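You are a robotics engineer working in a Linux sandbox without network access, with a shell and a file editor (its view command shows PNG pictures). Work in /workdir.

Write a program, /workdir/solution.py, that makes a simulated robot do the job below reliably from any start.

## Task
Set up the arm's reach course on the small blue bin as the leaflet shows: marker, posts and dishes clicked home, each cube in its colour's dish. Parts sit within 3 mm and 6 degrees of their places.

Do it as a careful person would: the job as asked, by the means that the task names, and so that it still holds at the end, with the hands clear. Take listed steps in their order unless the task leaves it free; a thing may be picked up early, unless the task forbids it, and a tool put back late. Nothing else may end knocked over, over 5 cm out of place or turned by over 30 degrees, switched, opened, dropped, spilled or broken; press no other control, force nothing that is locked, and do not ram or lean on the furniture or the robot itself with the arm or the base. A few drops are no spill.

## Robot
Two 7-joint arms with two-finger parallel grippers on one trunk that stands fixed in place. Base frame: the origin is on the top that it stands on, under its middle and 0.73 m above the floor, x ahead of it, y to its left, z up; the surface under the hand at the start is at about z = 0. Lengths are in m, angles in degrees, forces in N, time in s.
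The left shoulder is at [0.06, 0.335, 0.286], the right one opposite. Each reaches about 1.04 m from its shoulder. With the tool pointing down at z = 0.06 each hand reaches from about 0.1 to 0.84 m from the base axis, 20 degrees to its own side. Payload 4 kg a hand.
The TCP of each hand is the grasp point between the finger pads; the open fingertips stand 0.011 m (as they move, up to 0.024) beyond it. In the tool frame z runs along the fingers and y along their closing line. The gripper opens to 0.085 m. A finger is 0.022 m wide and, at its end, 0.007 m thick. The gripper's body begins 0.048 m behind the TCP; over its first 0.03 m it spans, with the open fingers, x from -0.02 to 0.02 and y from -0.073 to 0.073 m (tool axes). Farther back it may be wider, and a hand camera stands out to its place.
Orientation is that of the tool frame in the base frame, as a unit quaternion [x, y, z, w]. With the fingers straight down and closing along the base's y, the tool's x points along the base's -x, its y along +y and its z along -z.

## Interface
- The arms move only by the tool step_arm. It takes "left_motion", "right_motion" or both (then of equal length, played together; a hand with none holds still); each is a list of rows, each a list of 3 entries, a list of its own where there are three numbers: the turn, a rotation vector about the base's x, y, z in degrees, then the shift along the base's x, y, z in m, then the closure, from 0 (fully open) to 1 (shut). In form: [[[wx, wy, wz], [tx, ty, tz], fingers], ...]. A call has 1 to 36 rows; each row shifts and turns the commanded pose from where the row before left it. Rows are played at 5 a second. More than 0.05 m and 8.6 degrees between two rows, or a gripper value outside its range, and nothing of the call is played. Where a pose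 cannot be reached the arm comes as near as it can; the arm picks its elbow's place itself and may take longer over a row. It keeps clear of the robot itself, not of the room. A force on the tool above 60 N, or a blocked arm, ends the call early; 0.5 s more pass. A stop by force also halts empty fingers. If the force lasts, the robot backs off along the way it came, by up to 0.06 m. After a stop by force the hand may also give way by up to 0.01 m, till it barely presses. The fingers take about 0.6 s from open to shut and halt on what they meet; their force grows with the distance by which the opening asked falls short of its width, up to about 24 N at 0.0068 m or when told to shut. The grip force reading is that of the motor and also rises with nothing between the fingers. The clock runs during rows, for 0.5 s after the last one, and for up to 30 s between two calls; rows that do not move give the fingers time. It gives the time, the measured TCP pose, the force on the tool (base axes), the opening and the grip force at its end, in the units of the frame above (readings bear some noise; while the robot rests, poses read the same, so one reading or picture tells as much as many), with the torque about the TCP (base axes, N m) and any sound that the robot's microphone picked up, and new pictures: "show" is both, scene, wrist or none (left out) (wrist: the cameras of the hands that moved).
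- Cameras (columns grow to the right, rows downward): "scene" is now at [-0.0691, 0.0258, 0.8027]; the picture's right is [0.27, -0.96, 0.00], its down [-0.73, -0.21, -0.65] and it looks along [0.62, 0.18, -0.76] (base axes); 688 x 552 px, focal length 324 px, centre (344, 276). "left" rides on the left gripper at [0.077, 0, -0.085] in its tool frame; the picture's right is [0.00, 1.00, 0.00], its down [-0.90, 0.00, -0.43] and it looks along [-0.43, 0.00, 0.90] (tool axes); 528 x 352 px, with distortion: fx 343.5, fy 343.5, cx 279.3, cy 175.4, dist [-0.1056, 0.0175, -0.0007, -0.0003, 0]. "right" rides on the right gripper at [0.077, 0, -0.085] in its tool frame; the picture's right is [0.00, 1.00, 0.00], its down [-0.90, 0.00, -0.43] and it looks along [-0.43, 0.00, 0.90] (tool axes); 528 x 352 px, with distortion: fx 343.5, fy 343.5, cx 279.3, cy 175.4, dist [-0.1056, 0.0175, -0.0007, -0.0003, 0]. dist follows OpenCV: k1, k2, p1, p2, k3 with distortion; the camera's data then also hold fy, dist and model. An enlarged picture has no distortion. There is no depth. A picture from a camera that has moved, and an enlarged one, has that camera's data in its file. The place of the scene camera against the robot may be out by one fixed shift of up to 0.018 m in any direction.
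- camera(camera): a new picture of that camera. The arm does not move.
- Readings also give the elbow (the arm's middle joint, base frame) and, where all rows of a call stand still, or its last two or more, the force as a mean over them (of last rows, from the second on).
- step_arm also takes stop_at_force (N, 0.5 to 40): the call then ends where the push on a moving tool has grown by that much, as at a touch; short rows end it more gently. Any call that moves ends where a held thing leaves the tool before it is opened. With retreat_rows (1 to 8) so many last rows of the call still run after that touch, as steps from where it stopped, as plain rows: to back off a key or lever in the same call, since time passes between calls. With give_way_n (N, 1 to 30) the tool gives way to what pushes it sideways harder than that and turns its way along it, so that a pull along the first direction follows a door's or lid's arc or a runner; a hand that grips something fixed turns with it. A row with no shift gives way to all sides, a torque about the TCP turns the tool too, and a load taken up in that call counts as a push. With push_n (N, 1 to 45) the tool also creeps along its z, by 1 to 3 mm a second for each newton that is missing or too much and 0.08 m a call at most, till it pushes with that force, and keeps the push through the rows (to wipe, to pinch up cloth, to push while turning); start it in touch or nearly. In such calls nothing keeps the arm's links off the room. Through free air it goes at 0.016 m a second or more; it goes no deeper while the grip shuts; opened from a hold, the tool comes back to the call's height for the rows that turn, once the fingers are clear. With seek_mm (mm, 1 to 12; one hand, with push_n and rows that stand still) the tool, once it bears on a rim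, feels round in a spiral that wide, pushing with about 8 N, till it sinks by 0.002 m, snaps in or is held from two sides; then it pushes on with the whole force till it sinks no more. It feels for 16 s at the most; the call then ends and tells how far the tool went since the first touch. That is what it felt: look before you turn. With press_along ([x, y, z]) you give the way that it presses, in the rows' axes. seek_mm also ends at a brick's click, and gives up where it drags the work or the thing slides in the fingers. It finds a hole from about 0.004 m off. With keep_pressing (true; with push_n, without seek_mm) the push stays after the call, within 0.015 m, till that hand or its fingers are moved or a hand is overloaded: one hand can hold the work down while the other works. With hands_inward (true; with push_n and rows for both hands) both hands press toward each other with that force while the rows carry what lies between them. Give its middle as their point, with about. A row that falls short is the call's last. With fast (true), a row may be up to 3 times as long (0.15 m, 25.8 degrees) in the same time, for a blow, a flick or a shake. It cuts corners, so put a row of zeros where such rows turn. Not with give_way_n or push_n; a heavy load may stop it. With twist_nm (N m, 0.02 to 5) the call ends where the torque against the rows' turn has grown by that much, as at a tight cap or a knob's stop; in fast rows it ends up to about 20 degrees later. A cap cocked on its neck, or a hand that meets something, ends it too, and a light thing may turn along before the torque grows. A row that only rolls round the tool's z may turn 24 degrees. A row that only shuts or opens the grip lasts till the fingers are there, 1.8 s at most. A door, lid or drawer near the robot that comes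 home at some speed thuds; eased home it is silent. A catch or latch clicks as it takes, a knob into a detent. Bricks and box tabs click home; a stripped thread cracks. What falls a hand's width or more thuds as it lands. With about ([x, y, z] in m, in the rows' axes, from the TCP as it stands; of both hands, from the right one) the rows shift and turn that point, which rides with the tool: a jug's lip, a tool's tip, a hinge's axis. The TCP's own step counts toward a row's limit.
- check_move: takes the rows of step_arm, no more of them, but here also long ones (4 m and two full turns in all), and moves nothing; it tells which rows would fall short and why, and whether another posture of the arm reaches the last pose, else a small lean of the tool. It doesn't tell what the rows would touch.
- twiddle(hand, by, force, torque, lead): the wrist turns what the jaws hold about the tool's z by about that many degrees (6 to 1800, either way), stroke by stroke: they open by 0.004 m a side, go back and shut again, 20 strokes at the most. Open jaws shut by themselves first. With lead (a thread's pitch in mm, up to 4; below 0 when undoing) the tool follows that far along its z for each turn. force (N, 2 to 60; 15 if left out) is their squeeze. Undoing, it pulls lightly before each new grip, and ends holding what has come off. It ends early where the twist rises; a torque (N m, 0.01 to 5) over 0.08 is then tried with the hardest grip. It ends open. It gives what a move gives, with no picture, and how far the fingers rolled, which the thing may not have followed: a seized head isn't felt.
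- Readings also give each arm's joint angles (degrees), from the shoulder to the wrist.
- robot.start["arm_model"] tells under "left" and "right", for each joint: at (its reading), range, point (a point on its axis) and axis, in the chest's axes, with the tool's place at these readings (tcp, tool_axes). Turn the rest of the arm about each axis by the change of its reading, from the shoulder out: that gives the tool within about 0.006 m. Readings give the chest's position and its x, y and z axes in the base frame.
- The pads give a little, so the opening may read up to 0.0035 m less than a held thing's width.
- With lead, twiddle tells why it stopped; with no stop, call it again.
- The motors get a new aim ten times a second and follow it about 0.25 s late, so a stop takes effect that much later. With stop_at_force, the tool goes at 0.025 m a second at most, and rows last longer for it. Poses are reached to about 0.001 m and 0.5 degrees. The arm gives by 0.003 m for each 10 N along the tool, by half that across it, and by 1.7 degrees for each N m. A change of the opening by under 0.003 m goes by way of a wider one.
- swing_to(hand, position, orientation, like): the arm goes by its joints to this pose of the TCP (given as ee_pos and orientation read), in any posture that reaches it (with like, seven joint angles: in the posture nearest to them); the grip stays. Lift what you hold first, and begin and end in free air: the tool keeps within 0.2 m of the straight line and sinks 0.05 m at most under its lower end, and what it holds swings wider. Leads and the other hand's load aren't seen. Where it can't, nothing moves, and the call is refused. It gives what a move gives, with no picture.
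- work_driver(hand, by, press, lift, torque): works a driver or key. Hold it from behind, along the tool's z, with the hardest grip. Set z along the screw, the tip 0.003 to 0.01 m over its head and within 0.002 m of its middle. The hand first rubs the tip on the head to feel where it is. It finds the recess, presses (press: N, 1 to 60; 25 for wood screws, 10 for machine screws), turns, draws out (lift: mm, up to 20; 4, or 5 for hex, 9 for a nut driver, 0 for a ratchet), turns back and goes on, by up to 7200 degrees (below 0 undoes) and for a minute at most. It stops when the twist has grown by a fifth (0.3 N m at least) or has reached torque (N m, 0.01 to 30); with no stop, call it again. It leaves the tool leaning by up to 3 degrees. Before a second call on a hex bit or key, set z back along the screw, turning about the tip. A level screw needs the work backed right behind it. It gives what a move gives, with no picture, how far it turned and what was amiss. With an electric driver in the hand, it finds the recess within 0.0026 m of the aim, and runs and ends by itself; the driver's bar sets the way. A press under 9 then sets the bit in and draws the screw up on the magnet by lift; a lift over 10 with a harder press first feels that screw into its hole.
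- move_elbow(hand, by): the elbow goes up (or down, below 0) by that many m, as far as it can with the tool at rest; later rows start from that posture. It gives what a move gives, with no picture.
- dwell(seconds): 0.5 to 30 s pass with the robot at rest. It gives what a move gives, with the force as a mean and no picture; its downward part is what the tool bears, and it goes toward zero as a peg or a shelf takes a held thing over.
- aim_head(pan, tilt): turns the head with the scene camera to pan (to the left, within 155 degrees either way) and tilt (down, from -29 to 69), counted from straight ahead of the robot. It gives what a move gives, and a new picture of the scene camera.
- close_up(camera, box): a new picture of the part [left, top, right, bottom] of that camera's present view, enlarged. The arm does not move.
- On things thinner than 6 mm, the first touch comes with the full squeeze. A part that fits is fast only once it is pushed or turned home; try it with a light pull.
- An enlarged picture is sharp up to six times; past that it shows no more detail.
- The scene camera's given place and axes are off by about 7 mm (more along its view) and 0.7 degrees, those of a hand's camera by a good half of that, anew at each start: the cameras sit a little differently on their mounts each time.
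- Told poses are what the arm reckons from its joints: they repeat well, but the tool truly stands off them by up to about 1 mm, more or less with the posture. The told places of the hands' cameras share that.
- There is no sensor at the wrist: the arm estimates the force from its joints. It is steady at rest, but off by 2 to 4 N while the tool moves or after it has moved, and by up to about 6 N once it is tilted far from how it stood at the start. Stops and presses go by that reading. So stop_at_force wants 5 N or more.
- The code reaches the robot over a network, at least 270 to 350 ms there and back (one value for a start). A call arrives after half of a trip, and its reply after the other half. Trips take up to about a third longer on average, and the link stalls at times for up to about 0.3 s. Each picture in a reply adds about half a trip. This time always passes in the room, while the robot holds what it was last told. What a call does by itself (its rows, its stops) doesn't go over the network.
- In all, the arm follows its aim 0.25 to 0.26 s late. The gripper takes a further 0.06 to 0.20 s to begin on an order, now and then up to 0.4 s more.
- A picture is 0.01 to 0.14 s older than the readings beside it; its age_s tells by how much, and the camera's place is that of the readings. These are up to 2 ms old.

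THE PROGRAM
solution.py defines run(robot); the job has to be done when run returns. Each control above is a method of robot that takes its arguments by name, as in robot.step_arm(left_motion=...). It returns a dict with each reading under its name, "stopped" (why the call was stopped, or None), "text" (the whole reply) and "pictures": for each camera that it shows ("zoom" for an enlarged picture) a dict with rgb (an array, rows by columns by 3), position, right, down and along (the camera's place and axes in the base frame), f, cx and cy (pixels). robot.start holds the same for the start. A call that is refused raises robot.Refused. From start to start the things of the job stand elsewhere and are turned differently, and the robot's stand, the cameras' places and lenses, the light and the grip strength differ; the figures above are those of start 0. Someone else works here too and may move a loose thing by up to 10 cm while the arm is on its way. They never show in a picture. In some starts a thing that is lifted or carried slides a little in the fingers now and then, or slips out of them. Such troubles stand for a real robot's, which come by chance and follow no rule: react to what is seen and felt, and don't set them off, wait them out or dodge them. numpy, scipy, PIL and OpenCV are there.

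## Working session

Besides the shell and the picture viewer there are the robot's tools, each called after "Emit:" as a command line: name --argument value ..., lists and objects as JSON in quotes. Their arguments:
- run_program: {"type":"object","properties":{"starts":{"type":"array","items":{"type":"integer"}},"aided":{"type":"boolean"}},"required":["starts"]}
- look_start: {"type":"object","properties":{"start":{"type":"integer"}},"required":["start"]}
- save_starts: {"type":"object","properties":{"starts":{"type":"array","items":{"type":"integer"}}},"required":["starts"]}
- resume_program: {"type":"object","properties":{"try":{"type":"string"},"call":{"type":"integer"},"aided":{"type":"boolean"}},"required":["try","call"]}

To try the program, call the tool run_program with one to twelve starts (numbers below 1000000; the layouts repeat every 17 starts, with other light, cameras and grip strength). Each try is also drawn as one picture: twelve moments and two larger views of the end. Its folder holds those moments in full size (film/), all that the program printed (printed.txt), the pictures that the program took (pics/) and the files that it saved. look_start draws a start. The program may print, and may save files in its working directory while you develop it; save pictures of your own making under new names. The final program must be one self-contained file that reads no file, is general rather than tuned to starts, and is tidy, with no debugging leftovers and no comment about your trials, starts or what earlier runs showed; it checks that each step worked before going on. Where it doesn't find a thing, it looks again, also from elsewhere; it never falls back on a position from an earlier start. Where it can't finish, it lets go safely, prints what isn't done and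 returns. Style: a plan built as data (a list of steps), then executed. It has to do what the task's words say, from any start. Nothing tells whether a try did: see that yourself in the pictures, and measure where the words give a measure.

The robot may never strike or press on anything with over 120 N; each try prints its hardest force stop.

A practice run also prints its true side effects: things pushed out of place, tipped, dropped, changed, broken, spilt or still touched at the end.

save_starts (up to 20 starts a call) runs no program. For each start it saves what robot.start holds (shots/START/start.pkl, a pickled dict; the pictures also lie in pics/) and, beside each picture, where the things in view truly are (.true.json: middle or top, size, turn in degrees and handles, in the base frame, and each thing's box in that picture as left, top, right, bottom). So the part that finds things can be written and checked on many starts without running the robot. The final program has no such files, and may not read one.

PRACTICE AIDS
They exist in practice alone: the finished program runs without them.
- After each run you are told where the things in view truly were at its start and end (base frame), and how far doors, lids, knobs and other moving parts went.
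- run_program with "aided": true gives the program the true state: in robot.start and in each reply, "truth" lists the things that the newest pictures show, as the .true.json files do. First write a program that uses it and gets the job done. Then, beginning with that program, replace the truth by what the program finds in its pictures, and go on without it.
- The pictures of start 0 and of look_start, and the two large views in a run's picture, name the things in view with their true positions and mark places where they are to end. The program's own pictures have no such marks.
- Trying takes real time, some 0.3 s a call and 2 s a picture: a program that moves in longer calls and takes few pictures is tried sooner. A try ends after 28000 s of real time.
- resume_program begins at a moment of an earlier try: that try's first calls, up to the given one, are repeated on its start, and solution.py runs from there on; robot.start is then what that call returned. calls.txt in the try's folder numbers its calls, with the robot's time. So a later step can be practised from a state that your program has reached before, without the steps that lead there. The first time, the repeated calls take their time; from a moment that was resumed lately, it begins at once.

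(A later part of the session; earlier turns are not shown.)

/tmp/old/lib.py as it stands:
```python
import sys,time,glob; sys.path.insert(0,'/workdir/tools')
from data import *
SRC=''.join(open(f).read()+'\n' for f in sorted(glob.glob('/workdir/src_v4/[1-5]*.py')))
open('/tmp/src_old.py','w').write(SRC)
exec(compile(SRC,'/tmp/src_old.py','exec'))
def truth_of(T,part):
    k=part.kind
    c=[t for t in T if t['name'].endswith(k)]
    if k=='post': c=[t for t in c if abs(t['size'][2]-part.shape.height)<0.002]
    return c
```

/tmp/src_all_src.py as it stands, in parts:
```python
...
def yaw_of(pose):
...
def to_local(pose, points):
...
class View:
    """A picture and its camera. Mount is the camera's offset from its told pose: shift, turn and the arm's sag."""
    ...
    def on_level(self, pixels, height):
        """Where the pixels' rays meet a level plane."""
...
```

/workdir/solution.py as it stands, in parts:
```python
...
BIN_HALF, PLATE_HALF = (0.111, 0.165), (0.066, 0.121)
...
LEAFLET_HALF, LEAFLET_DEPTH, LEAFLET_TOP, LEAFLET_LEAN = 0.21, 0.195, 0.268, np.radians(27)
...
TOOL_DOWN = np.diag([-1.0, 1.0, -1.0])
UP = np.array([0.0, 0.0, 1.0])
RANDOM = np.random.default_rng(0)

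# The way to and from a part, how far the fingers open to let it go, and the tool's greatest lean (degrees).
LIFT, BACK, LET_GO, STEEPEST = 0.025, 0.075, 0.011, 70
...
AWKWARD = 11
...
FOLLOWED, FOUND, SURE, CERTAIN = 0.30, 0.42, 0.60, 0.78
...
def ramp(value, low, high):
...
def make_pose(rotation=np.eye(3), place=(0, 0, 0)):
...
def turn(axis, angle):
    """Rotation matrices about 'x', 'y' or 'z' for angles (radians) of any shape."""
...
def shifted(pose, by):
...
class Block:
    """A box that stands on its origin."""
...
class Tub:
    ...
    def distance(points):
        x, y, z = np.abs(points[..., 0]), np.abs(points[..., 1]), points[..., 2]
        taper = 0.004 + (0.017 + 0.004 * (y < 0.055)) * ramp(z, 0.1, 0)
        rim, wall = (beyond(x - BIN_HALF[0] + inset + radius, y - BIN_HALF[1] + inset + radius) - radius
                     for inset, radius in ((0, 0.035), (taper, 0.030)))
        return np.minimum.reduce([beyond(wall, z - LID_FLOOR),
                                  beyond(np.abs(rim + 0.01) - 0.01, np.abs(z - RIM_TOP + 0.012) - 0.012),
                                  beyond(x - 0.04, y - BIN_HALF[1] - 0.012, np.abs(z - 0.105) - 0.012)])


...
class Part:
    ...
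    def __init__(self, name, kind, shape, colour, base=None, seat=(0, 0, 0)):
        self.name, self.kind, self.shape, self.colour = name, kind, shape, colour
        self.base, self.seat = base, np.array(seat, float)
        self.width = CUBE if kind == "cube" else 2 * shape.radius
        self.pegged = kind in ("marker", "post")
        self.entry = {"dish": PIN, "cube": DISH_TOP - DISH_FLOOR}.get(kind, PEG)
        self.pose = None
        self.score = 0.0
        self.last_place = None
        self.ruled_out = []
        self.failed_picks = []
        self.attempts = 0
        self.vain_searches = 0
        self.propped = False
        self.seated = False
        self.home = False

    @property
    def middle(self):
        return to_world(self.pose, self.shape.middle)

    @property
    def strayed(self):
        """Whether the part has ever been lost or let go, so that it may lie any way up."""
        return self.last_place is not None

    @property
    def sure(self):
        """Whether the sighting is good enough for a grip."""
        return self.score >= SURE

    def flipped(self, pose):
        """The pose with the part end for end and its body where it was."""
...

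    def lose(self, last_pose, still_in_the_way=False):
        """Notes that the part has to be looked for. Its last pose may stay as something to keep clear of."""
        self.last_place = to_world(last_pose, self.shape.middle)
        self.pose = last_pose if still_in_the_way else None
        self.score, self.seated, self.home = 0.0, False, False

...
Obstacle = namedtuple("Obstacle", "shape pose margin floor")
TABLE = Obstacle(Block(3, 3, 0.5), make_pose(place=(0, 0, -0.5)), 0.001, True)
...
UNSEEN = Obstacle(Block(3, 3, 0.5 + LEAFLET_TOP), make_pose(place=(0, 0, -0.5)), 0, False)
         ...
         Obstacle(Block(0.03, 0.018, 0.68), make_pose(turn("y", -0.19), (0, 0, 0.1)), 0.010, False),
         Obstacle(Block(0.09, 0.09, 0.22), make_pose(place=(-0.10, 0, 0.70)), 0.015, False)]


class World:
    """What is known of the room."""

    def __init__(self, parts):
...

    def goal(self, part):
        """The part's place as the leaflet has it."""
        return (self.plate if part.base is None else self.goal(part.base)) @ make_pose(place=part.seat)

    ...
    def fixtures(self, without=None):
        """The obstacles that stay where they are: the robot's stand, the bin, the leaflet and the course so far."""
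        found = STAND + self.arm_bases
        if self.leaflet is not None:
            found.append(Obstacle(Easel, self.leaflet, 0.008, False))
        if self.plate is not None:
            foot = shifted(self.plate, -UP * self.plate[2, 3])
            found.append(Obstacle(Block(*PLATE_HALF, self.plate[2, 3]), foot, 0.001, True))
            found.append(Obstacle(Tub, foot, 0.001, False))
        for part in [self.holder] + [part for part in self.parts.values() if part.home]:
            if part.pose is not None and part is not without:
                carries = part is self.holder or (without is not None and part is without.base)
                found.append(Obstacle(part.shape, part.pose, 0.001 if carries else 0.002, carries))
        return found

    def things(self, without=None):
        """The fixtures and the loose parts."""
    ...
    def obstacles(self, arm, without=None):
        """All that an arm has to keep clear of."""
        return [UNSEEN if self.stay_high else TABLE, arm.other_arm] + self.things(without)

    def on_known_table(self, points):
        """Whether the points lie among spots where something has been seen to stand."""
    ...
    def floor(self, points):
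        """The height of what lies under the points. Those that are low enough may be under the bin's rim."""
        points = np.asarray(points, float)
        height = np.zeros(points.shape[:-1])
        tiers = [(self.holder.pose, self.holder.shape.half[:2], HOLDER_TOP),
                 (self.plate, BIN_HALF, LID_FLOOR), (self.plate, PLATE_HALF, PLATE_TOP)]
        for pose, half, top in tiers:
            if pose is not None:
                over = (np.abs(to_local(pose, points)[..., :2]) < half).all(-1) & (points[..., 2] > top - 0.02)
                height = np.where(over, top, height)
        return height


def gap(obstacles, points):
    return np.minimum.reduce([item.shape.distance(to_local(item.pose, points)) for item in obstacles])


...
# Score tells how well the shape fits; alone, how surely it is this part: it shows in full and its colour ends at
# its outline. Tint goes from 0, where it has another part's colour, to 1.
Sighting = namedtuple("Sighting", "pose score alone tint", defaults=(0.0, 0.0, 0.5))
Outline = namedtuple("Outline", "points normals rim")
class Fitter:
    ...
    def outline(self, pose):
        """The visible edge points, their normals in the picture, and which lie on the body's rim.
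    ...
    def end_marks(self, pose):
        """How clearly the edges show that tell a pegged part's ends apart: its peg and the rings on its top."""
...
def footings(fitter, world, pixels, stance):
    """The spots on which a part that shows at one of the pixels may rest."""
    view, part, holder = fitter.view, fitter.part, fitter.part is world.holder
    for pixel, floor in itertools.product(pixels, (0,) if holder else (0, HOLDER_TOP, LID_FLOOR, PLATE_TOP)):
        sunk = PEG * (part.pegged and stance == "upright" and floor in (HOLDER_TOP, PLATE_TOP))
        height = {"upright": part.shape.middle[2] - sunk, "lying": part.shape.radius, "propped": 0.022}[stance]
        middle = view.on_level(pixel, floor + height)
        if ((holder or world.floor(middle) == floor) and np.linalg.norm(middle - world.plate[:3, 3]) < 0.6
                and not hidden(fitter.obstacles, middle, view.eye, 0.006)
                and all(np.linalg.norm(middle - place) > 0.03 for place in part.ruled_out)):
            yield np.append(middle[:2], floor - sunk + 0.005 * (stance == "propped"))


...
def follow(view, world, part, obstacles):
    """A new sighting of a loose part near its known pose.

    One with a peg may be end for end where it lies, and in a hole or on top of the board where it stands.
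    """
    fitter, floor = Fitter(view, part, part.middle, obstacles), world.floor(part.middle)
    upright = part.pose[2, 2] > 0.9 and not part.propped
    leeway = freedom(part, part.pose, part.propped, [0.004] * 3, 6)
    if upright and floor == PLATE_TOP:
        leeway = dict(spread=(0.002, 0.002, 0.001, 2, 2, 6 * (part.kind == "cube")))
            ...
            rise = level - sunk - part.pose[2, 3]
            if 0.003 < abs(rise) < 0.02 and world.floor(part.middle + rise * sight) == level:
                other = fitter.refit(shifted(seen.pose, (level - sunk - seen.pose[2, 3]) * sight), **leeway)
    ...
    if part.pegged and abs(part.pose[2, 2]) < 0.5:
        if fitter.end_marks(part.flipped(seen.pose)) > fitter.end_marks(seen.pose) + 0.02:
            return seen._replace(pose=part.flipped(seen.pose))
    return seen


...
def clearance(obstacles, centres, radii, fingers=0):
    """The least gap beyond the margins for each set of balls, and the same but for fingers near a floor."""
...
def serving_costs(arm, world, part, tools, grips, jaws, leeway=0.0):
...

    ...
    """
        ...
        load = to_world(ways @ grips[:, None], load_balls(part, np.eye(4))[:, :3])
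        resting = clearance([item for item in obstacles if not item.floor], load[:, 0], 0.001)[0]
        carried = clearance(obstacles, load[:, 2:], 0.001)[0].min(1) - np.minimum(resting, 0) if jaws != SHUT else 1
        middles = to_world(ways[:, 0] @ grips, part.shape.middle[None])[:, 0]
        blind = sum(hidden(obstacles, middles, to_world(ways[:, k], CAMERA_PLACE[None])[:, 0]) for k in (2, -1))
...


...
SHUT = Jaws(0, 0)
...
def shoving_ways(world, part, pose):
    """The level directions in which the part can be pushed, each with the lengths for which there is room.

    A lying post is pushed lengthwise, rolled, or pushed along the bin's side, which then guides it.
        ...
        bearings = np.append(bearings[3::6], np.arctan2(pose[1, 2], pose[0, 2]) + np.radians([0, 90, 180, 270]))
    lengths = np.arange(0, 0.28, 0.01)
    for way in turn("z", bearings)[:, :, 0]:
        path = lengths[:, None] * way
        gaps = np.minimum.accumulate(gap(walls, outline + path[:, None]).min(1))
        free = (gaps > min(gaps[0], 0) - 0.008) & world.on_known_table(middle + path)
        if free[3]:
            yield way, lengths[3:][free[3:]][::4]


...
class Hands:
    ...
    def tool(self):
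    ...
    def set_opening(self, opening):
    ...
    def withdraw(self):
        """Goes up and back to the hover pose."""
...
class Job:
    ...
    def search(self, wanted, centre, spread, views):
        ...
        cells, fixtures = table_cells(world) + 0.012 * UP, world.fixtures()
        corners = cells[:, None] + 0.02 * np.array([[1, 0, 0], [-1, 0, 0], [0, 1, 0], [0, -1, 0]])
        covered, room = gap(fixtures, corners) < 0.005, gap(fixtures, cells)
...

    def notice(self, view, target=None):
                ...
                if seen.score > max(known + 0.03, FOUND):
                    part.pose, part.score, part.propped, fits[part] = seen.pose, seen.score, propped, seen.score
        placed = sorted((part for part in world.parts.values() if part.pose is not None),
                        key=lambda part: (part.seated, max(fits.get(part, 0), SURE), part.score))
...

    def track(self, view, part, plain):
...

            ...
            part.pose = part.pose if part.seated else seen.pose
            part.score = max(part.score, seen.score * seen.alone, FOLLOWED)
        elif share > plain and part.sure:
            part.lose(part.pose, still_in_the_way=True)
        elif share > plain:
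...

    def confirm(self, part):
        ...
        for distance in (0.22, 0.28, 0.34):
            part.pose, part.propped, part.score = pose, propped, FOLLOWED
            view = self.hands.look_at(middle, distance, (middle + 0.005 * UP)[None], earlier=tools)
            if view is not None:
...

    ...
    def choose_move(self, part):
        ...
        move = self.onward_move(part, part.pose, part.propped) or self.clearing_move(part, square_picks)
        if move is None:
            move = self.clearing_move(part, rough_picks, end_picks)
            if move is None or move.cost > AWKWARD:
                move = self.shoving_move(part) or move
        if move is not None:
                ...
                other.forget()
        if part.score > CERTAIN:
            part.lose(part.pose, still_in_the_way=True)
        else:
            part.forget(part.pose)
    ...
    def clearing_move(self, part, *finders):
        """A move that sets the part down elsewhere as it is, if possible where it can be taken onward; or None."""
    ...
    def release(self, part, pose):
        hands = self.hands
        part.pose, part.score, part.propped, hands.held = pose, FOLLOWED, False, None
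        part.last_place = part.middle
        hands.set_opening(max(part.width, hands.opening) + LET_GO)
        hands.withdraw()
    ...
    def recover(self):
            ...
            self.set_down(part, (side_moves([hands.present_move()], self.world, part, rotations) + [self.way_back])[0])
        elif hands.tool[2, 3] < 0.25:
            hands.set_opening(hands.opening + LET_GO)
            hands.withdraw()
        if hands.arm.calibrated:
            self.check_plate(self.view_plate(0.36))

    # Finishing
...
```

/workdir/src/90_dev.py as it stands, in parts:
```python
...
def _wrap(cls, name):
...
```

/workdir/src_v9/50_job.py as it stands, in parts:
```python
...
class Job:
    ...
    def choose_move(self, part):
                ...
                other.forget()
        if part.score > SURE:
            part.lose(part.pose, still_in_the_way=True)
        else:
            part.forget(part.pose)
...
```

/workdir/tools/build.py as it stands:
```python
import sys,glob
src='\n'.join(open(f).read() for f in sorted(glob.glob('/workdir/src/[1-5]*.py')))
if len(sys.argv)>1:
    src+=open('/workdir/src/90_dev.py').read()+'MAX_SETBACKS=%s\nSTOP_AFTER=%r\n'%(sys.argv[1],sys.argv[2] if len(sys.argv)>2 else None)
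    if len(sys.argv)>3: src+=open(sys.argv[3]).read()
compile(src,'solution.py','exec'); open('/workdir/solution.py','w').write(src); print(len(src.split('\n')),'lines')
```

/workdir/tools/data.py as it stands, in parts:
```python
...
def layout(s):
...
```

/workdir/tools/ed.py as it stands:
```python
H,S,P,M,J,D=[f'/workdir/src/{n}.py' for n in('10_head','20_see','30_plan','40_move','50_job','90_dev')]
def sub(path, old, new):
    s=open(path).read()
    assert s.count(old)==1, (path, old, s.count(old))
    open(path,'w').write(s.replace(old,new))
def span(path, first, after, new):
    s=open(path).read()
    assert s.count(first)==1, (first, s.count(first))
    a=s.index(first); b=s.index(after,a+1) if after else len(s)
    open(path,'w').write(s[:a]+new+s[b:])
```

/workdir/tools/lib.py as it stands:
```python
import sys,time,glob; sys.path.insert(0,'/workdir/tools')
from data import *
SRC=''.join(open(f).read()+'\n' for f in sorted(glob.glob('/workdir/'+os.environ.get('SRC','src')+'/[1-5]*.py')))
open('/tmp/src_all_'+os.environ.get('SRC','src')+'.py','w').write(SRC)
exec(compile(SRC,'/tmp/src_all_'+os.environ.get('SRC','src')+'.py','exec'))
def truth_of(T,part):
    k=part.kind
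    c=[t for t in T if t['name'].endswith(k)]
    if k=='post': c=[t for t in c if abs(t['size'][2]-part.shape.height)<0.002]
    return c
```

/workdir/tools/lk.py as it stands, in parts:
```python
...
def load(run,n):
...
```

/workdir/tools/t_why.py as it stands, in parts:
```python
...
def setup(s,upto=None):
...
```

View /workdir/view/a.png

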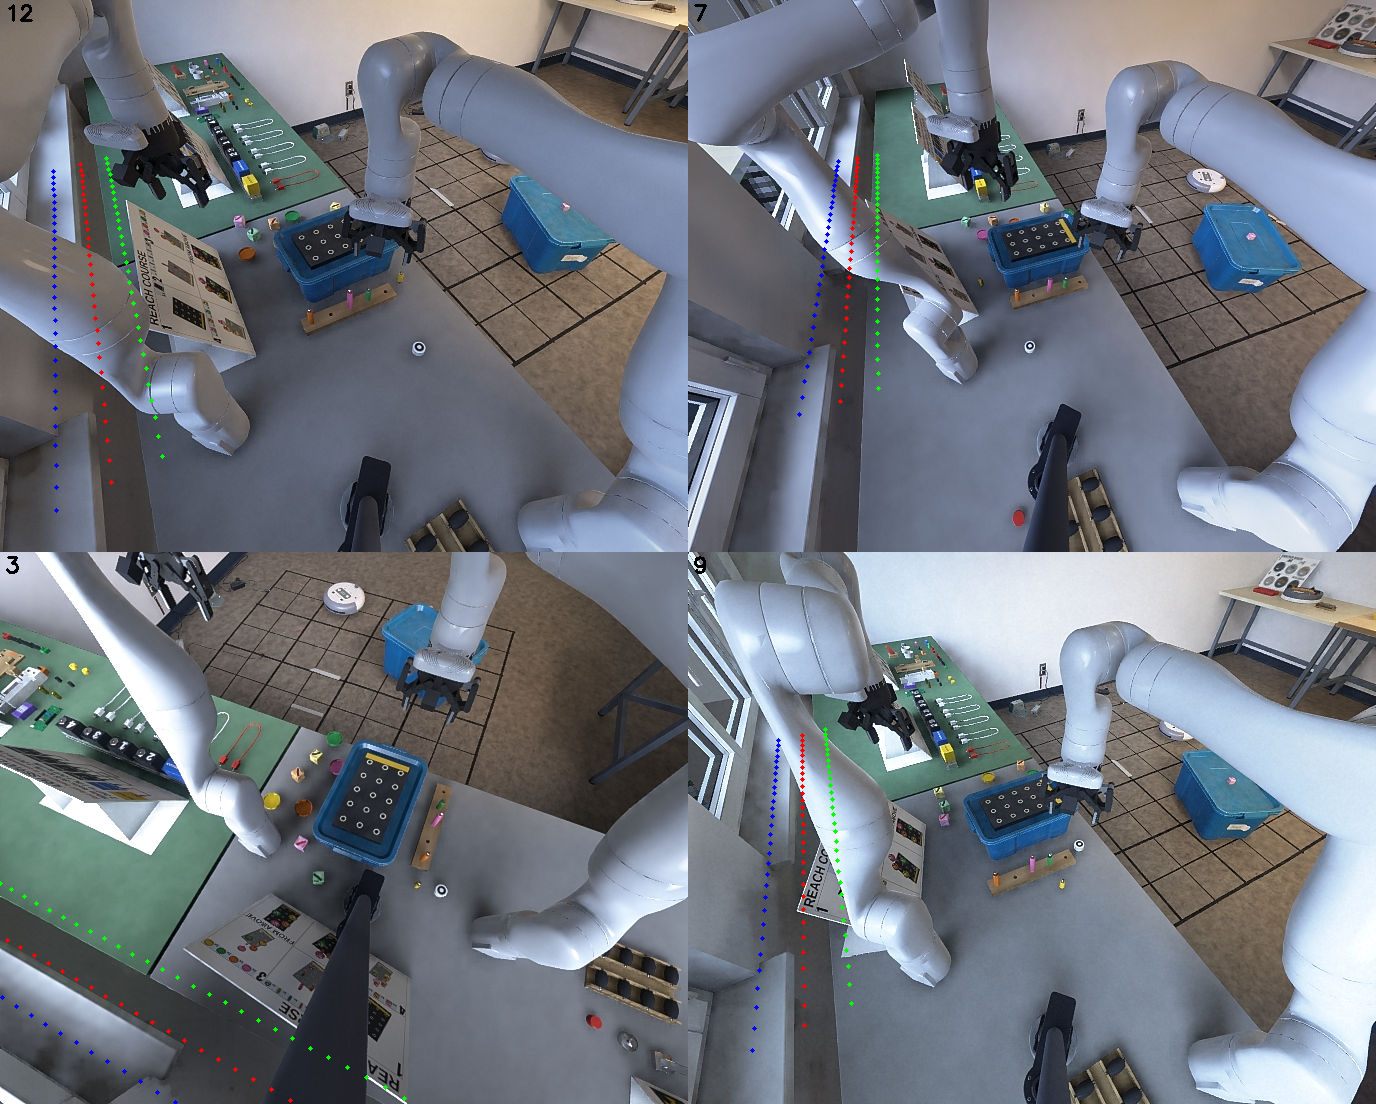

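```bash
cd /workdir && cat > /tmp/nb.py <<'EOF'
import sys; sys.path.insert(0,'/workdir/tools')
from t_why import *
for s in (12,3,7,5):
    J,k=setup(s); W=J.world; print('==',s)
    for t in layout(s):
        p=to_local(W.plate,t['centre'])
        if np.hypot(*p[:2])<0.95 and not any(w in t['name'] for w in('target','post','marker','peg')): print('  ',t['name'],p[:2].round(2),round(t['centre'][2],2),t['size'],round(t['yaw']-np.degrees(yaw_of(W.plate))))
R=[]
for s in range(17):
    J,k=setup(s); W=J.world
    R+=[to_local(W.plate,p.middle)[:2] for p in W.parts.values() if p.pose is not None]
    print(s,[to_local(W.plate,a.shoulder)[:2].round(2).tolist() for a in J.hands.arms],[to_local(W.plate,a.parking[:3,3])[:2].round(2).tolist() for a in J.hands.arms], to_local(W.plate,W.leaflet[:3,3])[:2].round(2), round(np.degrees(yaw_of(W.leaflet)-yaw_of(W.plate))))
R=np.array(R); print(R.min(0),R.max(0),np.hypot(*R.T).max())
EOF
OMP_NUM_THREADS=1 python3 /tmp/nb.py
```

```text
== 12
   course leaflet [0.05 0.42] 0.13 [0.42, 0.193, 0.265] -2
== 3
   small bin lid [-0.  0.] 0.12 [0.221, 0.351, 0.018] 0
   small bin [-0.  0.] 0.06 [0.214, 0.348, 0.126] 0
== 7
   small bin lid [0. 0.] 0.12 [0.221, 0.351, 0.018] 0
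   small bin [0. 0.] 0.06 [0.214, 0.348, 0.126] 0
== 5
   course leaflet [-0.02  0.39] 0.13 [0.42, 0.193, 0.265] 1
   small bin lid [0. 0.] 0.12 [0.221, 0.351, 0.018] 0
0 [[-0.3, 0.45], [-0.77, -0.02]] [[0.03, 0.53], [-0.85, -0.35]] [-0.03  0.3 ] -11
1 [[-0.3, 0.45], [-0.77, -0.02]] [[0.03, 0.53], [-0.85, -0.35]] [0.03 0.33] 11
2 [[-0.3, 0.45], [-0.77, -0.02]] [[0.03, 0.53], [-0.85, -0.35]] [0.06 0.34] -8
3 [[0.25, 0.2], [-0.41, 0.2]] [[0.54, 0.02], [-0.7, 0.02]] [0.02 0.37] 0
4 [[-0.3, 0.45], [-0.77, -0.02]] [[0.03, 0.53], [-0.85, -0.35]] [0.06 0.32] 15
5 [[-0.3, 0.45], [-0.77, -0.02]] [[0.03, 0.53], [-0.85, -0.35]] [-0.02  0.3 ] 1
6 [[-0.3, 0.45], [-0.77, -0.02]] [[0.03, 0.53], [-0.85, -0.35]] [-0.    0.31] 0
7 [[-0.3, 0.35], [-0.77, -0.12]] [[0.03, 0.43], [-0.85, -0.45]] [-0.   0.3] 0
8 [[-0.3, 0.45], [-0.77, -0.02]] [[0.03, 0.53], [-0.85, -0.35]] [0.  0.3] 0
9 [[-0.3, 0.4], [-0.77, -0.07]] [[0.03, 0.48], [-0.85, -0.4]] [-0.   0.3] 0
10 [[-0.3, 0.35], [-0.77, -0.12]] [[0.03, 0.43], [-0.85, -0.45]] [0.01 0.34] 14
11 [[-0.3, 0.45], [-0.77, -0.02]] [[0.03, 0.53], [-0.85, -0.35]] [0.05 0.31] -15
12 [[-0.3, 0.45], [-0.77, -0.02]] [[0.03, 0.53], [-0.85, -0.35]] [0.04 0.33] -2
13 [[-0.3, 0.45], [-0.77, -0.02]] [[0.03, 0.53], [-0.85, -0.35]] [0.09 0.29] -1
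14 [[-0.3, 0.45], [-0.77, -0.02]] [[0.03, 0.53], [-0.85, -0.35]] [0.  0.3] 0
15 [[-0.3, 0.45], [-0.77, -0.02]] [[0.03, 0.53], [-0.85, -0.35]] [0.06 0.32] -1
16 [[-0.3, 0.35], [-0.77, -0.12]] [[0.03, 0.43], [-0.85, -0.45]] [-0.   0.3] 0
[-0.35850314 -0.21496046] [0.33941125 0.28354982] 0.40024992192379005
```

```bash
cd /workdir && cat > /tmp/nb.py <<'EOF'
import sys; sys.path.insert(0,'/workdir/tools')
from t_why import *
for s,px in ((3,[(187,248),(152,301),(40,250),(300,176),(150,420),(75,160),(215,235),(585,430),(595,470)]),(7,[(928-688,197),(975-688,197),(980-688,190),(870-688,232),(1050-688,200)])):
    J,k=setup(s); W=J.world
    d=pickle.load(open(f'/workdir/shots/{s}/start.pkl','rb')); v=View(d['pictures']['scene'])
    print(s,to_local(W.plate,v.on_level(np.array(px,float),0))[:,:2].round(2).tolist())
for s in range(17):
    J,k=setup(s); W=J.world
    print(s,[(p.name,to_local(W.plate,p.middle)[:2].round(2).tolist()) for p in W.parts.values() if p.pose is not None and abs(to_local(W.plate,p.middle)[0])>0.28])
EOF
OMP_NUM_THREADS=1 python3 /tmp/nb.py
```

```text
3 [[0.54, 0.19], [0.54, 0.37], [0.95, 0.37], [0.35, -0.2], [0.35, 0.62], [1.1, 0.05], [0.49, 0.11], [-0.63, 0.22], [-0.66, 0.3]]
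7 [[0.53, 0.37], [0.46, 0.16], [0.5, 0.13], [0.37, 0.63], [0.32, -0.17]]
0 [('pink cube', [0.28, -0.13])]
1 [('pink cube', [0.31, -0.17])]
2 [('green cube', [0.28, -0.09])]
3 [('pink dish', [0.29, 0.08])]
4 [('yellow post', [-0.32, -0.08]), ('yellow cube', [0.28, 0.09]), ('orange cube', [0.29, 0.2])]
5 [('orange dish', [0.31, 0.08])]
6 [('start marker', [-0.28, -0.17]), ('green dish', [0.28, 0.24]), ('yellow cube', [0.3, -0.12])]
7 [('start marker', [-0.32, 0.14]), ('green cube', [0.3, 0.23])]
8 [('orange post', [-0.29, 0.09]), ('pink dish', [0.29, 0.11]), ('pink cube', [0.3, -0.08])]
9 [('pink dish', [0.28, 0.01]), ('green cube', [0.3, -0.14]), ('pink cube', [0.29, 0.21])]
10 [('green cube', [0.3, 0.01]), ('pink cube', [0.32, -0.05])]
11 [('yellow cube', [0.29, 0.14]), ('green cube', [0.28, -0.07])]
12 [('start marker', [-0.36, -0.03]), ('yellow cube', [0.34, 0.21])]
13 [('start marker', [-0.32, -0.01]), ('pink dish', [0.32, -0.09]), ('orange cube', [0.3, 0.14])]
14 [('yellow cube', [0.3, -0.08])]
15 [('pink cube', [0.29, -0.15])]
16 [('yellow dish', [0.31, 0.1]), ('green cube', [0.29, -0.13])]
```

```bash
cd /workdir && cat > /tmp/e1.py <<'EOF'
import sys; sys.path.insert(0,'/workdir/tools')
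from ed import *
# 1 keep-out
sub(H,'''         Obstacle(Block(0.09, 0.09, 0.22), make_pose(place=(-0.10, 0, 0.70)), 0.015, False)]
''','''         Obstacle(Block(0.09, 0.09, 0.22), make_pose(place=(-0.10, 0, 0.70)), 0.015, False)]

# The borders of the workplace, counted from the bin's foot: the wall behind the leaflet and the next table's stands.
BORDERS = [Obstacle(Block(3, 1, 2), make_pose(place=(0, 1.68, 0)), 0, False),
           Obstacle(Block(1, 1, LEAFLET_TOP), make_pose(place=(1.46, 1.08, 0)), 0, False)]
''')
sub(H,'''    def goal(self, part):''','''    @property
    def foot(self):
        """The plate's frame, lowered to the table."""
        return shifted(self.plate, -UP * self.plate[2, 3])

    def goal(self, part):''')
sub(H,'''            foot = shifted(self.plate, -UP * self.plate[2, 3])
            found.append(Obstacle(Block(*PLATE_HALF, self.plate[2, 3]), foot, 0.001, True))
            found.append(Obstacle(Tub, foot, 0.001, False))
''','''            found.append(Obstacle(Block(*PLATE_HALF, self.plate[2, 3]), self.foot, 0.001, True))
            found.append(Obstacle(Tub, self.foot, 0.001, False))
''')
sub(H,'''        return [UNSEEN if self.stay_high else TABLE, arm.other_arm] + self.things(without)
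''','''        borders = [] if self.plate is None else [item._replace(pose=self.foot @ item.pose) for item in BORDERS]
        return [UNSEEN if self.stay_high else TABLE, arm.other_arm] + borders + self.things(without)
''')
# 2 choose_move
sub(J,'''        if move is None:
            move = self.clearing_move(part, rough_picks, end_picks)
            if move is None or move.cost > AWKWARD:
''','''        if move is None or (move.cost > AWKWARD and part.failed_picks):
            moves = filter(None, [move, self.clearing_move(part, rough_picks, end_picks)])
            move = min(moves, key=lambda each: each.cost, default=None)
            if move is None or move.cost > AWKWARD:
''')
sub(J,'''        if part.score > CERTAIN:
            part.lose(part.pose, still_in_the_way=True)
        else:''','''        if part.score > SURE:
            part.lose(part.pose, still_in_the_way=True)
        else:''')
sub(P,'''    lengths = np.arange(0, 0.28, 0.01)
    for way in turn("z", bearings)[:, :, 0]:
        path = lengths[:, None] * way
        gaps = np.minimum.accumulate(gap(walls, outline + path[:, None]).min(1))
        free = (gaps > min(gaps[0], 0) - 0.008) & world.on_known_table(middle + path)
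        if free[3]:
''','''    lengths = np.arange(0, 0.28, 0.01)
    for way in turn("z", bearings)[:, :, 0]:
        path = lengths[:, None] * way
        gaps = gap(walls, outline + path[:, None]).min(1)
        borne = world.on_known_table(middle + path) & (world.floor(middle + path) > world.floor(middle) - 0.02)
        free = np.logical_and.accumulate(borne & (gaps > min(gaps[0], 0) - 0.008))
        if free[3] and outline[:, 2].min() > world.floor(middle) - 0.008:
''')
sub(P,'''    """The level directions in which the part can be pushed, each with the lengths for which there is room.
''','''    """The level directions in which a part that is in no hole can be pushed, each with the lengths that have room.
''')
# 3 ends
sub(S,'''# its outline. Tint goes from 0, where it has another part's colour, to 1.
Sighting = namedtuple("Sighting", "pose score alone tint", defaults=(0.0, 0.0, 0.5))''','''# its outline. Tint goes from 0, where it has another part's colour, to 1. Lead tells how clearly a lying part's peg
# is at this end rather than the other.
Sighting = namedtuple("Sighting", "pose score alone tint lead", defaults=(0.0, 0.0, 0.5, 0.0))''')
sub(S,'''        if fitter.end_marks(part.flipped(seen.pose)) > fitter.end_marks(seen.pose) + 0.02:
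            return seen._replace(pose=part.flipped(seen.pose))
    return seen
''','''        lead = fitter.end_marks(seen.pose) - fitter.end_marks(part.flipped(seen.pose))
        if -lead > part.lead + 0.02:
            return seen._replace(pose=part.flipped(seen.pose), lead=-lead)
        return seen._replace(lead=lead)
    return seen
''')
sub(H,'''        self.score = 0.0
        self.last_place = None
''','''        self.score = 0.0
        self.lead = 0.0
        self.last_place = None
''')
sub(H,'''    def lose(self, last_pose, still_in_the_way=False):''','''    def assume(self, pose, score, propped=False):
        """Takes a new pose, of which no earlier view tells anything."""
        self.pose, self.score, self.propped, self.lead = pose, score, propped, 0.0

    def lose(self, last_pose, still_in_the_way=False):''')
sub(J,'''                    part.pose, part.score, part.propped, fits[part] = seen.pose, seen.score, propped, seen.score
''','''                    part.assume(seen.pose, seen.score, propped)
                    fits[part] = seen.score
''')
sub(J,'''            part.score = max(part.score, seen.score * seen.alone, FOLLOWED)
''','''            part.score = max(part.score, seen.score * seen.alone, FOLLOWED)
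            part.lead = max(part.lead, seen.lead)
''')
sub(J,'''            part.pose, part.propped, part.score = pose, propped, FOLLOWED
''','''            part.assume(pose, FOLLOWED, propped)
''')
sub(J,'''        part.pose, part.score, part.propped, hands.held = pose, FOLLOWED, False, None
        part.last_place = part.middle
''','''        part.assume(pose, FOLLOWED)
        part.last_place, hands.held = part.middle, None
''')
# 4
sub(P,'''[0].min(1) - np.minimum(resting, 0) if jaws != SHUT else 1''','''[0].min(1) - np.clip(resting, -0.004, 0) if jaws != SHUT else 1''')
sub(H,'''taper = 0.004 + (0.017 + 0.004 * (y < 0.055)) * ramp(z, 0.1, 0)''','''taper = 0.008 + (0.013 + 0.004 * (y < 0.055)) * ramp(z, 0.1, 0)''')
# 5
sub(J,'''        elif hands.tool[2, 3] < 0.25:
            hands.set_opening(hands.opening + LET_GO)
            hands.withdraw()
''','''        else:
            hands.set_opening(hands.opening + LET_GO)
            if hands.tool[2, 3] < 0.25:
                hands.withdraw()
''')
# 6
sub(H,'''            height = np.where(over, top, height)
        return height
''','''            height = np.where(over, top, height)
        return height

    def floors_at(self, point):
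        """The heights of what lies under a point or right beside it."""
        return self.floor(point + 0.005 * AROUND)
''')
sub(H,'''UP = np.array([0.0, 0.0, 1.0])
''','''UP = np.array([0.0, 0.0, 1.0])
AROUND = np.array([[1, 0, 0], [-1, 0, 0], [0, 1, 0], [0, -1, 0]])
''')
sub(J,'''cells[:, None] + 0.02 * np.array([[1, 0, 0], [-1, 0, 0], [0, 1, 0], [0, -1, 0]])''','''cells[:, None] + 0.02 * AROUND''')
sub(S,'''(holder or world.floor(middle) == floor)''','''(holder or floor in world.floors_at(middle))''')
sub(S,'''and world.floor(part.middle + rise * sight) == level:''','''and level in world.floors_at(part.middle + rise * sight):''')
EOF
python3 /tmp/e1.py && python3 tools/build.py && awk 'length>120' solution.py; python3 tools/unused.py; cat tools/x_alley.py; cat tools/x_drop.py; cat tools/t_plan.py | head -50
```

```text
2222 lines
        carried = clearance(obstacles, load[:, 2:], 0.001)[0].min(1) - np.clip(resting, -0.004, 0) if jaws != SHUT else 1
unused def run
edges unused local eye

_rng = np.random.default_rng()
def _toss(job, part):
    hands, world = job.hands, job.world
    H = world.holder.pose
    side = np.sign(to_local(H, world.plate[:3, 3])[0])
    for _ in range(30):
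        spot = to_world(H, (side * _rng.uniform(0.02, 0.035), _rng.uniform(-0.11, 0.11), HOLDER_TOP + 0.012))
        hands.withdraw() if _ == 0 else None
        moves = place_options(hands.present_move(), world, part, spun(part, make_pose(place=spot)))
        if moves: break
    else:
        job.recover(); return
    hands.travel(approach(moves[0].place)[-1]); hands.glide(approach(moves[0].place)[2], moves[0].place)
    pose = hands.tool @ hands.grip; hands.held = None
    hands.set_opening(0.05); hands.withdraw(); part.lose(pose); part.failed_picks.clear()
    _log("!! TOSSED", part.name, to_local(world.plate, spot).round(3))
def run(robot):
    job = Job(robot); P = job.world.parts
    for step in build_plan(P)[:3]: execute(job, step)
    for name, rounds in (("pink post", 4), ("orange post", 2), ("green post", 1)):
        part = P[name]
        for k in range(rounds + 1):
            t0 = job.hands.state["t"]
            ok = execute(job, Step("take " + name, Job.take, (part,), 6, False))
            _log("!! RESULT", name, k, ok, round(job.hands.state["t"] - t0))
            print(name, k, ok, round(job.hands.state["t"] - t0))
            if not ok: break
            if k < rounds: execute(job, Step("toss", _toss, (part,), 1, False))
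            else: execute(job, Step("seat", Job.seat, (part,), 1, False)); part.home = part.seated
    job.park()

# ---- stress: drop parts soon after they are lifted
_DR = np.random.default_rng(int(_time.time() * 1000) % 100000); _dropped = set()
DROP_P = {"marker": 0.7, "post": 0.6, "dish": 0.7, "cube": 0.3}
@_wrap(Hands, "withdraw")
def _(old, self):
    old(self); part = self.held
    if part is None or part.name in _dropped or part.seated: return
    _dropped.add(part.name)
    if _DR.random() > DROP_P[part.kind]: return
    a = _DR.uniform(0, 2 * np.pi); ax = _DR.uniform(0, 2 * np.pi); w = _DR.uniform(0, 7)
    row = lambda c, k=1: [[k * w * np.cos(ax), k * w * np.sin(ax), 0], [k * 0.012 * np.cos(a), k * 0.012 * np.sin(a), 0.015 if k == 1 else 0], c]
    rows = [row(1), row(1), row(0.1), row(0.1), row(0.1, 0), row(0.1, 0), row(0.1, -1), row(0.1, -1), row(1, -1), row(1, -1)] + [row(1, 0)] * 4
    r = self.robot.step_arm(**{self.arm.side + "_motion": rows}); _J["calls"] += 1
    _log("!! DROP", part.name, r.get("heard"), r.get("stopped"))
    self.state = {**self.state, **r}; self.closure = 1.0
    self.step(self.still())
import sys; sys.path.insert(0,'/workdir/tools')
from t_why import *
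for s in map(int,sys.argv[1:]):
    J,k=setup(s); W=J.world; H=J.hands; out='%d:'%s; t0=time.time()
    W.table_spots += [*to_world(W.plate, [(x * 0.08, y * 0.14, 0) for x in (-1, 1) for y in (-1, 1)]), *(arm.shoulder for arm in H.arms)]
    for p in W.parts.values():
        if p.pose is not None:
          try:
            m=J.choose_move(p)
            if m.arm is not H.arm:
                H.state={**H.state,H.arm.side+'_joint angles':np.degrees(H.arm.inverse(H.arm.parking[None])[0][0])}; H.select(m.arm); m.arm.calibrated=True
            a=np.degrees(np.arctan2(m.grip[0,2],-m.grip[2,2]))
            o=' %s%s a%d c%.1f%s'%(''.join(w[:1] for w in p.name.split()),'' if m.arm.side=='left' else '(R)',round(a),m.cost,' SIDE%s'%m.place[:2,3].round(2) if m.place is not None else '')
            hand=np.concatenate([finger_balls(m.jaws.open),body_balls(m.jaws.open)])
            q1=m.arm.inverse(approach(m.pick)[-1:])[0][0]
            r1=Router(m.arm,W.obstacles(m.arm),hand,H.joints(),q1).route()
            pl_=[m] if m.place is not None else place_options(m,W,p,spun(p,W.goal(p)))
            q2=m.arm.inverse(approach(pl_[0].place)[-1:])[0][0]
            r2=Router(m.arm,W.obstacles(m.arm,p),np.concatenate([hand,load_balls(p,m.grip)]),q1,q2).route()
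            o+=' r%s%s'%tuple('X' if x is None else len(x)-1 for x in(r1,r2))
            H.state={**H.state,m.arm.side+'_joint angles':np.degrees(q2)}
            if m.cost>2.5 or 'X' in o or 'R' in o or abs(m.jaws.open-m.jaws.shut-0.016)>1e-6: out+=o+' sp%d |'%((m.jaws.open-m.jaws.shut)*1000)
          except Setback as e: out+=' !!'+str(e)
        p.pose=W.goal(p); p.home=True
    print(out,'%.0fs'%(time.time()-t0),flush=True)
```

```bash
cd /workdir && cat > /tmp/e2.py <<'EOF'
import sys; sys.path.insert(0,'/workdir/tools')
from ed import *
sub(P,'''        resting = clearance([item for item in obstacles if not item.floor], load[:, 0], 0.001)[0]
        carried = clearance(obstacles, load[:, 2:], 0.001)[0].min(1) - np.clip(resting, -0.004, 0) if jaws != SHUT else 1
''','''        resting = np.clip(clearance([item for item in obstacles if not item.floor], load[:, 0], 0.001)[0], -0.004, 0)
        carried = clearance(obstacles, load[:, 2:], 0.001)[0].min(1) - resting if jaws != SHUT else 1
''')
EOF
python3 /tmp/e2.py && python3 tools/build.py && awk 'length>120' solution.py; (OMP_NUM_THREADS=1 python3 tools/t_plan.py 0 1 2 3 4 5 6 7 8 > /tmp/p1.txt 2>&1 & OMP_NUM_THREADS=1 python3 tools/t_plan.py 9 10 11 12 13 14 15 16 > /tmp/p2.txt 2>&1; wait); cat /tmp/p1.txt /tmp/p2.txt
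```

```text
2222 lines
0: 7s
1: sm(R) a30 c4.8 r12 sp16 | yp(R) a20 c0.8 r22 sp16 | gp(R) a-30 c1.3 r22 sp16 | op(R) a20 c0.7 r22 sp16 | pp(R) a20 c0.8 r12 sp16 | 5s
2: 6s
3: yc a-45 c6.6 SIDE[ 0.06 -0.16] r44 sp32 | oc(R) a-10 c4.5 r46 sp16 | pc(R) a10 c0.4 r11 sp16 | 25s
4: 7s
5: 6s
6: 7s
7: sm a-30 c2.5 r12 sp16 | 5s
8: od a50 c2.8 r22 sp16 | 7s
9: 7s
10: sm a-90 c6.9 SIDE[ 0.31 -0.08] r11 sp9 | 8s
11: sm a-40 c2.5 r22 sp16 | 6s
12: 6s
13: gc a-33 c2.9 SIDE[0.8  0.41] r21 sp22 | 10s
14: sm a60 c4.6 SIDE[ 0.35 -0.11] r12 sp16 | yp a50 c3.4 SIDE[ 0.36 -0.1 ] r22 sp16 | oc a-3 c2.2 SIDE[0.74 0.38] r11 sp11 | 11s
15: 6s
16: pc a-22 c2.3 SIDE[0.67 0.45] r11 sp11 | 8s
```

```bash
cd /workdir && cp tools/x_alley.py tools/x_shove.py && cat >> tools/x_shove.py <<'EOF'

_F = {"force": False}
_old_toss = _toss
def _toss(job, part):
    _old_toss(job, part); _F["force"] = True
@_wrap(Job, "choose_move")
def _(old, self, part):
    global AWKWARD
    AWKWARD = 0 if _F["force"] else 11
    m = old(self, part)
    if m.jaws == SHUT: _F["force"] = False
    return m
EOF
python3 tools/build.py 40 none tools/x_shove.py
```

```text
2418 lines
```

Emit:
run_program --starts '[12,7,14,5]' --aided true

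```text
start 12: the program ran to its end; ended at 1304 s after 487 calls; force stops 0; side effects: none; picture: runs/025_start12/film.png
truly, at the start (base frame, m): target cube middle [0.838, 0.315, 0.016], turned 175.0 degrees; target cube middle [0.636, 0.541, 0.016], turned 66.0 degrees; target cube middle [0.703, 0.497, 0.016], turned -143.0 degrees; target cube middle [0.682, 0.618, 0.016], turned 16.0 degrees; start marker middle [0.363, -0.05, 0.015], turned -174.0 degrees; target post middle [0.578, 0.034, 0.025], turned -162.0 degrees; target dish middle [0.623, 0.434, 0.012], turned -143.0 degrees; target post middle [0.48, 0.11, 0.038], turned 42.0 degrees; target dish middle [0.754, 0.449, 0.012], turned -59.0 degrees; target post middle [0.364, 0.239, 0.045], turned 42.0 degrees; target dish middle [0.547, 0.522, 0.012], turned -61.0 degrees; target post middle [0.442, 0.153, 0.052], turned 42.0 degrees; target dish middle [0.716, 0.324, 0.012], turned -129.0 degrees; course leaflet middle [0.327, 0.561, 0.133], turned 43.0 degrees; peg plate middle [0.592, 0.228, 0.125], turned 45.0 degrees; post holder middle [0.442, 0.153, 0.009], turned 42.0 degrees
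truly, at the end (base frame, m): target cube middle [0.838, 0.315, 0.016], turned 175.0 degrees; target cube middle [0.636, 0.541, 0.016], turned 66.0 degrees; target cube middle [0.703, 0.497, 0.016], turned -143.0 degrees; target cube middle [0.682, 0.618, 0.016], turned 16.0 degrees; start marker middle [0.363, -0.05, 0.015], turned -174.0 degrees; target post middle [0.578, 0.034, 0.025], turned -162.0 degrees; target dish middle [0.623, 0.434, 0.012], turned -143.0 degrees; target post middle [0.624, 0.263, 0.153], turned -37.0 degrees; target dish middle [0.754, 0.449, 0.012], turned -59.0 degrees; target post middle [0.527, 0.234, 0.16], turned 10.0 degrees; target dish middle [0.547, 0.522, 0.012], turned -61.0 degrees; target post middle [0.389, 0.277, 0.007], turned 58.0 degrees; course leaflet middle [0.327, 0.561, 0.133], turned 43.0 degrees
pink post 0 True 19
take pink post: the fingers missed the pink post
take pink post: the fingers missed the pink post
take pink post: the fingers missed the pink post
take pink post: the pink post was not where it had been seen
take pink post: the pink post was not where it had been seen
take pink post: the hand was stopped on its way
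pink post 1 False 834
orange post 0 True 45
orange post 1 True 42
orange post 2 True 24
green post 0 True 131
toss: the green post slipped out of the fingers
green post 1 True 18

start 7: the program ran to its end; ended at 942 s after 382 calls; force stops 0; side effects: none; picture: runs/025_start7/film.png
truly, at the start (base frame, m): target cube middle [0.809, 0.404, 0.016], turned -122.0 degrees; target cube middle [0.575, 0.67, 0.016], turned -175.0 degrees; target cube middle [0.635, 0.571, 0.016], turned -28.0 degrees; start marker middle [0.192, 0.17, 0.015], turned -177.0 degrees; target post middle [0.329, 0.433, 0.025], turned -43.0 degrees; target dish middle [0.715, 0.342, 0.012], turned 52.0 degrees; target post middle [0.447, 0.16, 0.038], turned 45.0 degrees; target dish middle [0.812, 0.294, 0.012], turned -13.0 degrees; target post middle [0.324, 0.283, 0.045], turned 45.0 degrees; target dish middle [0.657, 0.474, 0.012], turned 140.0 degrees; target post middle [0.406, 0.201, 0.052], turned 45.0 degrees; target dish middle [0.538, 0.56, 0.012], turned -47.0 degrees; peg plate middle [0.522, 0.298, 0.125], turned 45.0 degrees; small bin lid middle [0.52, 0.301, 0.119], turned 45.0 degrees; post holder middle [0.406, 0.201, 0.009], turned 45.0 degrees; small bin middle [0.52, 0.301, 0.063], turned 45.0 degrees
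truly, at the end (base frame, m): target cube middle [0.809, 0.404, 0.016], turned -122.0 degrees; target cube middle [0.575, 0.67, 0.016], turned -175.0 degrees; target cube middle [0.635, 0.571, 0.016], turned -28.0 degrees; target cube middle [0.653, 0.372, 0.016], turned -49.0 degrees; start marker middle [0.192, 0.17, 0.015], turned -177.0 degrees; target post middle [0.329, 0.433, 0.025], turned -43.0 degrees; target dish middle [0.715, 0.342, 0.012], turned 52.0 degrees; target post middle [0.579, 0.359, 0.153], turned 50.0 degrees; target dish middle [0.812, 0.294, 0.012], turned -13.0 degrees; target post middle [0.482, 0.331, 0.161], turned -5.0 degrees; target dish middle [0.657, 0.474, 0.012], turned 140.0 degrees; target post middle [0.485, 0.396, 0.168], turned -120.0 degrees; target dish middle [0.538, 0.56, 0.012], turned -47.0 degrees; course leaflet middle [0.251, 0.606, 0.133], turned 59.0 degrees
pink post 0 True 22
pink post 1 True 27
take pink post: the pink post slipped out of the fingers
pink post 2 True 143
pink post 3 True 122
pink post 4 True 113
orange post 0 True 18
orange post 1 True 111
orange post 2 True 16
green post 0 True 12
green post 1 True 96

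start 14: the program ran to its end; ended at 1041 s after 386 calls; force stops 0; side effects: none; picture: runs/025_start14/film.png
truly, at the start (base frame, m): target cube middle [0.779, 0.29, 0.016], turned -116.0 degrees; target cube middle [0.597, 0.454, 0.016], turned 78.0 degrees; target cube middle [0.861, 0.377, 0.016], turned -103.0 degrees; start marker middle [0.474, 0.011, 0.016], turned -86.0 degrees; target post middle [0.531, -0.003, 0.007], turned -128.0 degrees; target dish middle [0.715, 0.356, 0.012], turned -153.0 degrees; target post middle [0.431, 0.127, 0.038], turned 37.0 degrees; target dish middle [0.881, 0.268, 0.012], turned 118.0 degrees; target post middle [0.326, 0.266, 0.045], turned 37.0 degrees; target dish middle [0.491, 0.461, 0.012], turned -125.0 degrees; target post middle [0.396, 0.173, 0.052], turned 37.0 degrees; target dish middle [0.774, 0.409, 0.012], turned 51.0 degrees; post holder middle [0.396, 0.173, 0.009], turned 37.0 degrees; peg plate middle [0.592, 0.228, 0.125], turned 45.0 degrees; small bin lid middle [0.59, 0.23, 0.119], turned 45.0 degrees; small bin middle [0.59, 0.23, 0.063], turned 45.0 degrees
truly, at the end (base frame, m): target cube middle [0.779, 0.29, 0.016], turned -116.0 degrees; target cube middle [0.597, 0.454, 0.016], turned 78.0 degrees; target cube middle [0.861, 0.377, 0.016], turned -103.0 degrees; target cube middle [0.658, 0.404, 0.016], turned 23.0 degrees; start marker middle [0.474, 0.011, 0.016], turned -86.0 degrees; target post middle [0.531, -0.003, 0.007], turned -128.0 degrees; target dish middle [0.715, 0.356, 0.012], turned -153.0 degrees; target post middle [0.622, 0.261, 0.154], turned -163.0 degrees; target dish middle [0.881, 0.268, 0.012], turned 118.0 degrees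; target post middle [0.527, 0.231, 0.16], turned -7.0 degrees; target dish middle [0.491, 0.461, 0.012], turned -125.0 degrees; target post middle [0.525, 0.295, 0.167], turned 108.0 degrees; target dish middle [0.774, 0.409, 0.012], turned 51.0 degrees; course leaflet middle [0.368, 0.593, 0.133], turned 53.0 degrees
pink post 0 True 21
pink post 1 True 59
pink post 2 True 17
pink post 3 True 233
pink post 4 True 18
orange post 0 True 15
orange post 1 True 21
orange post 2 True 176
green post 0 True 15
green post 1 True 122

start 5: the program ran to its end; ended at 1329 s after 513 calls; force stops 0; side effects: none; picture: runs/025_start5/film.png
truly, at the start (base frame, m): target cube middle [0.845, 0.269, 0.016], turned -70.0 degrees; target cube middle [0.462, 0.452, 0.016], turned -86.0 degrees; target cube middle [0.651, 0.425, 0.016], turned 179.0 degrees; target cube middle [0.866, 0.335, 0.016], turned 77.0 degrees; start marker middle [0.518, 0.004, 0.015], turned 68.0 degrees; target post middle [0.599, -0.018, 0.025], turned -89.0 degrees; target dish middle [0.724, 0.381, 0.012], turned -13.0 degrees; target post middle [0.43, 0.132, 0.038], turned 39.0 degrees; target dish middle [0.755, 0.501, 0.012], turned 17.0 degrees; target post middle [0.321, 0.267, 0.045], turned 39.0 degrees; target dish middle [0.584, 0.483, 0.012], turned -107.0 degrees; target post middle [0.394, 0.177, 0.052], turned 39.0 degrees; target dish middle [0.76, 0.28, 0.012], turned 34.0 degrees; course leaflet middle [0.296, 0.49, 0.133], turned 46.0 degrees; peg plate middle [0.592, 0.228, 0.125], turned 45.0 degrees; small bin lid middle [0.59, 0.23, 0.119], turned 45.0 degrees
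truly, at the end (base frame, m): target cube middle [0.845, 0.269, 0.016], turned -70.0 degrees; target cube middle [0.462, 0.452, 0.016], turned -86.0 degrees; target cube middle [0.866, 0.335, 0.016], turned 77.0 degrees; start marker middle [0.518, 0.004, 0.015], turned 68.0 degrees; target post middle [0.599, -0.018, 0.025], turned -89.0 degrees; target dish middle [0.724, 0.381, 0.012], turned -13.0 degrees; target post middle [0.623, 0.263, 0.153], turned -7.0 degrees; target dish middle [0.755, 0.501, 0.012], turned 17.0 degrees; target post middle [0.527, 0.233, 0.16], turned 51.0 degrees; target dish middle [0.584, 0.483, 0.012], turned -107.0 degrees; target post middle [0.527, 0.298, 0.167], turned 87.0 degrees; course leaflet middle [0.304, 0.489, 0.133], turned 47.0 degrees
pink post 0 True 19
take pink post: the pink post slipped out of the fingers
pink post 1 True 243
pink post 2 True 19
pink post 3 True 152
pink post 4 True 155
orange post 0 True 14
take orange post: the orange post was not found
orange post 1 True 325
orange post 2 True 67
green post 0 True 15
toss: the green post slipped out of the fingers
green post 1 True 57
```

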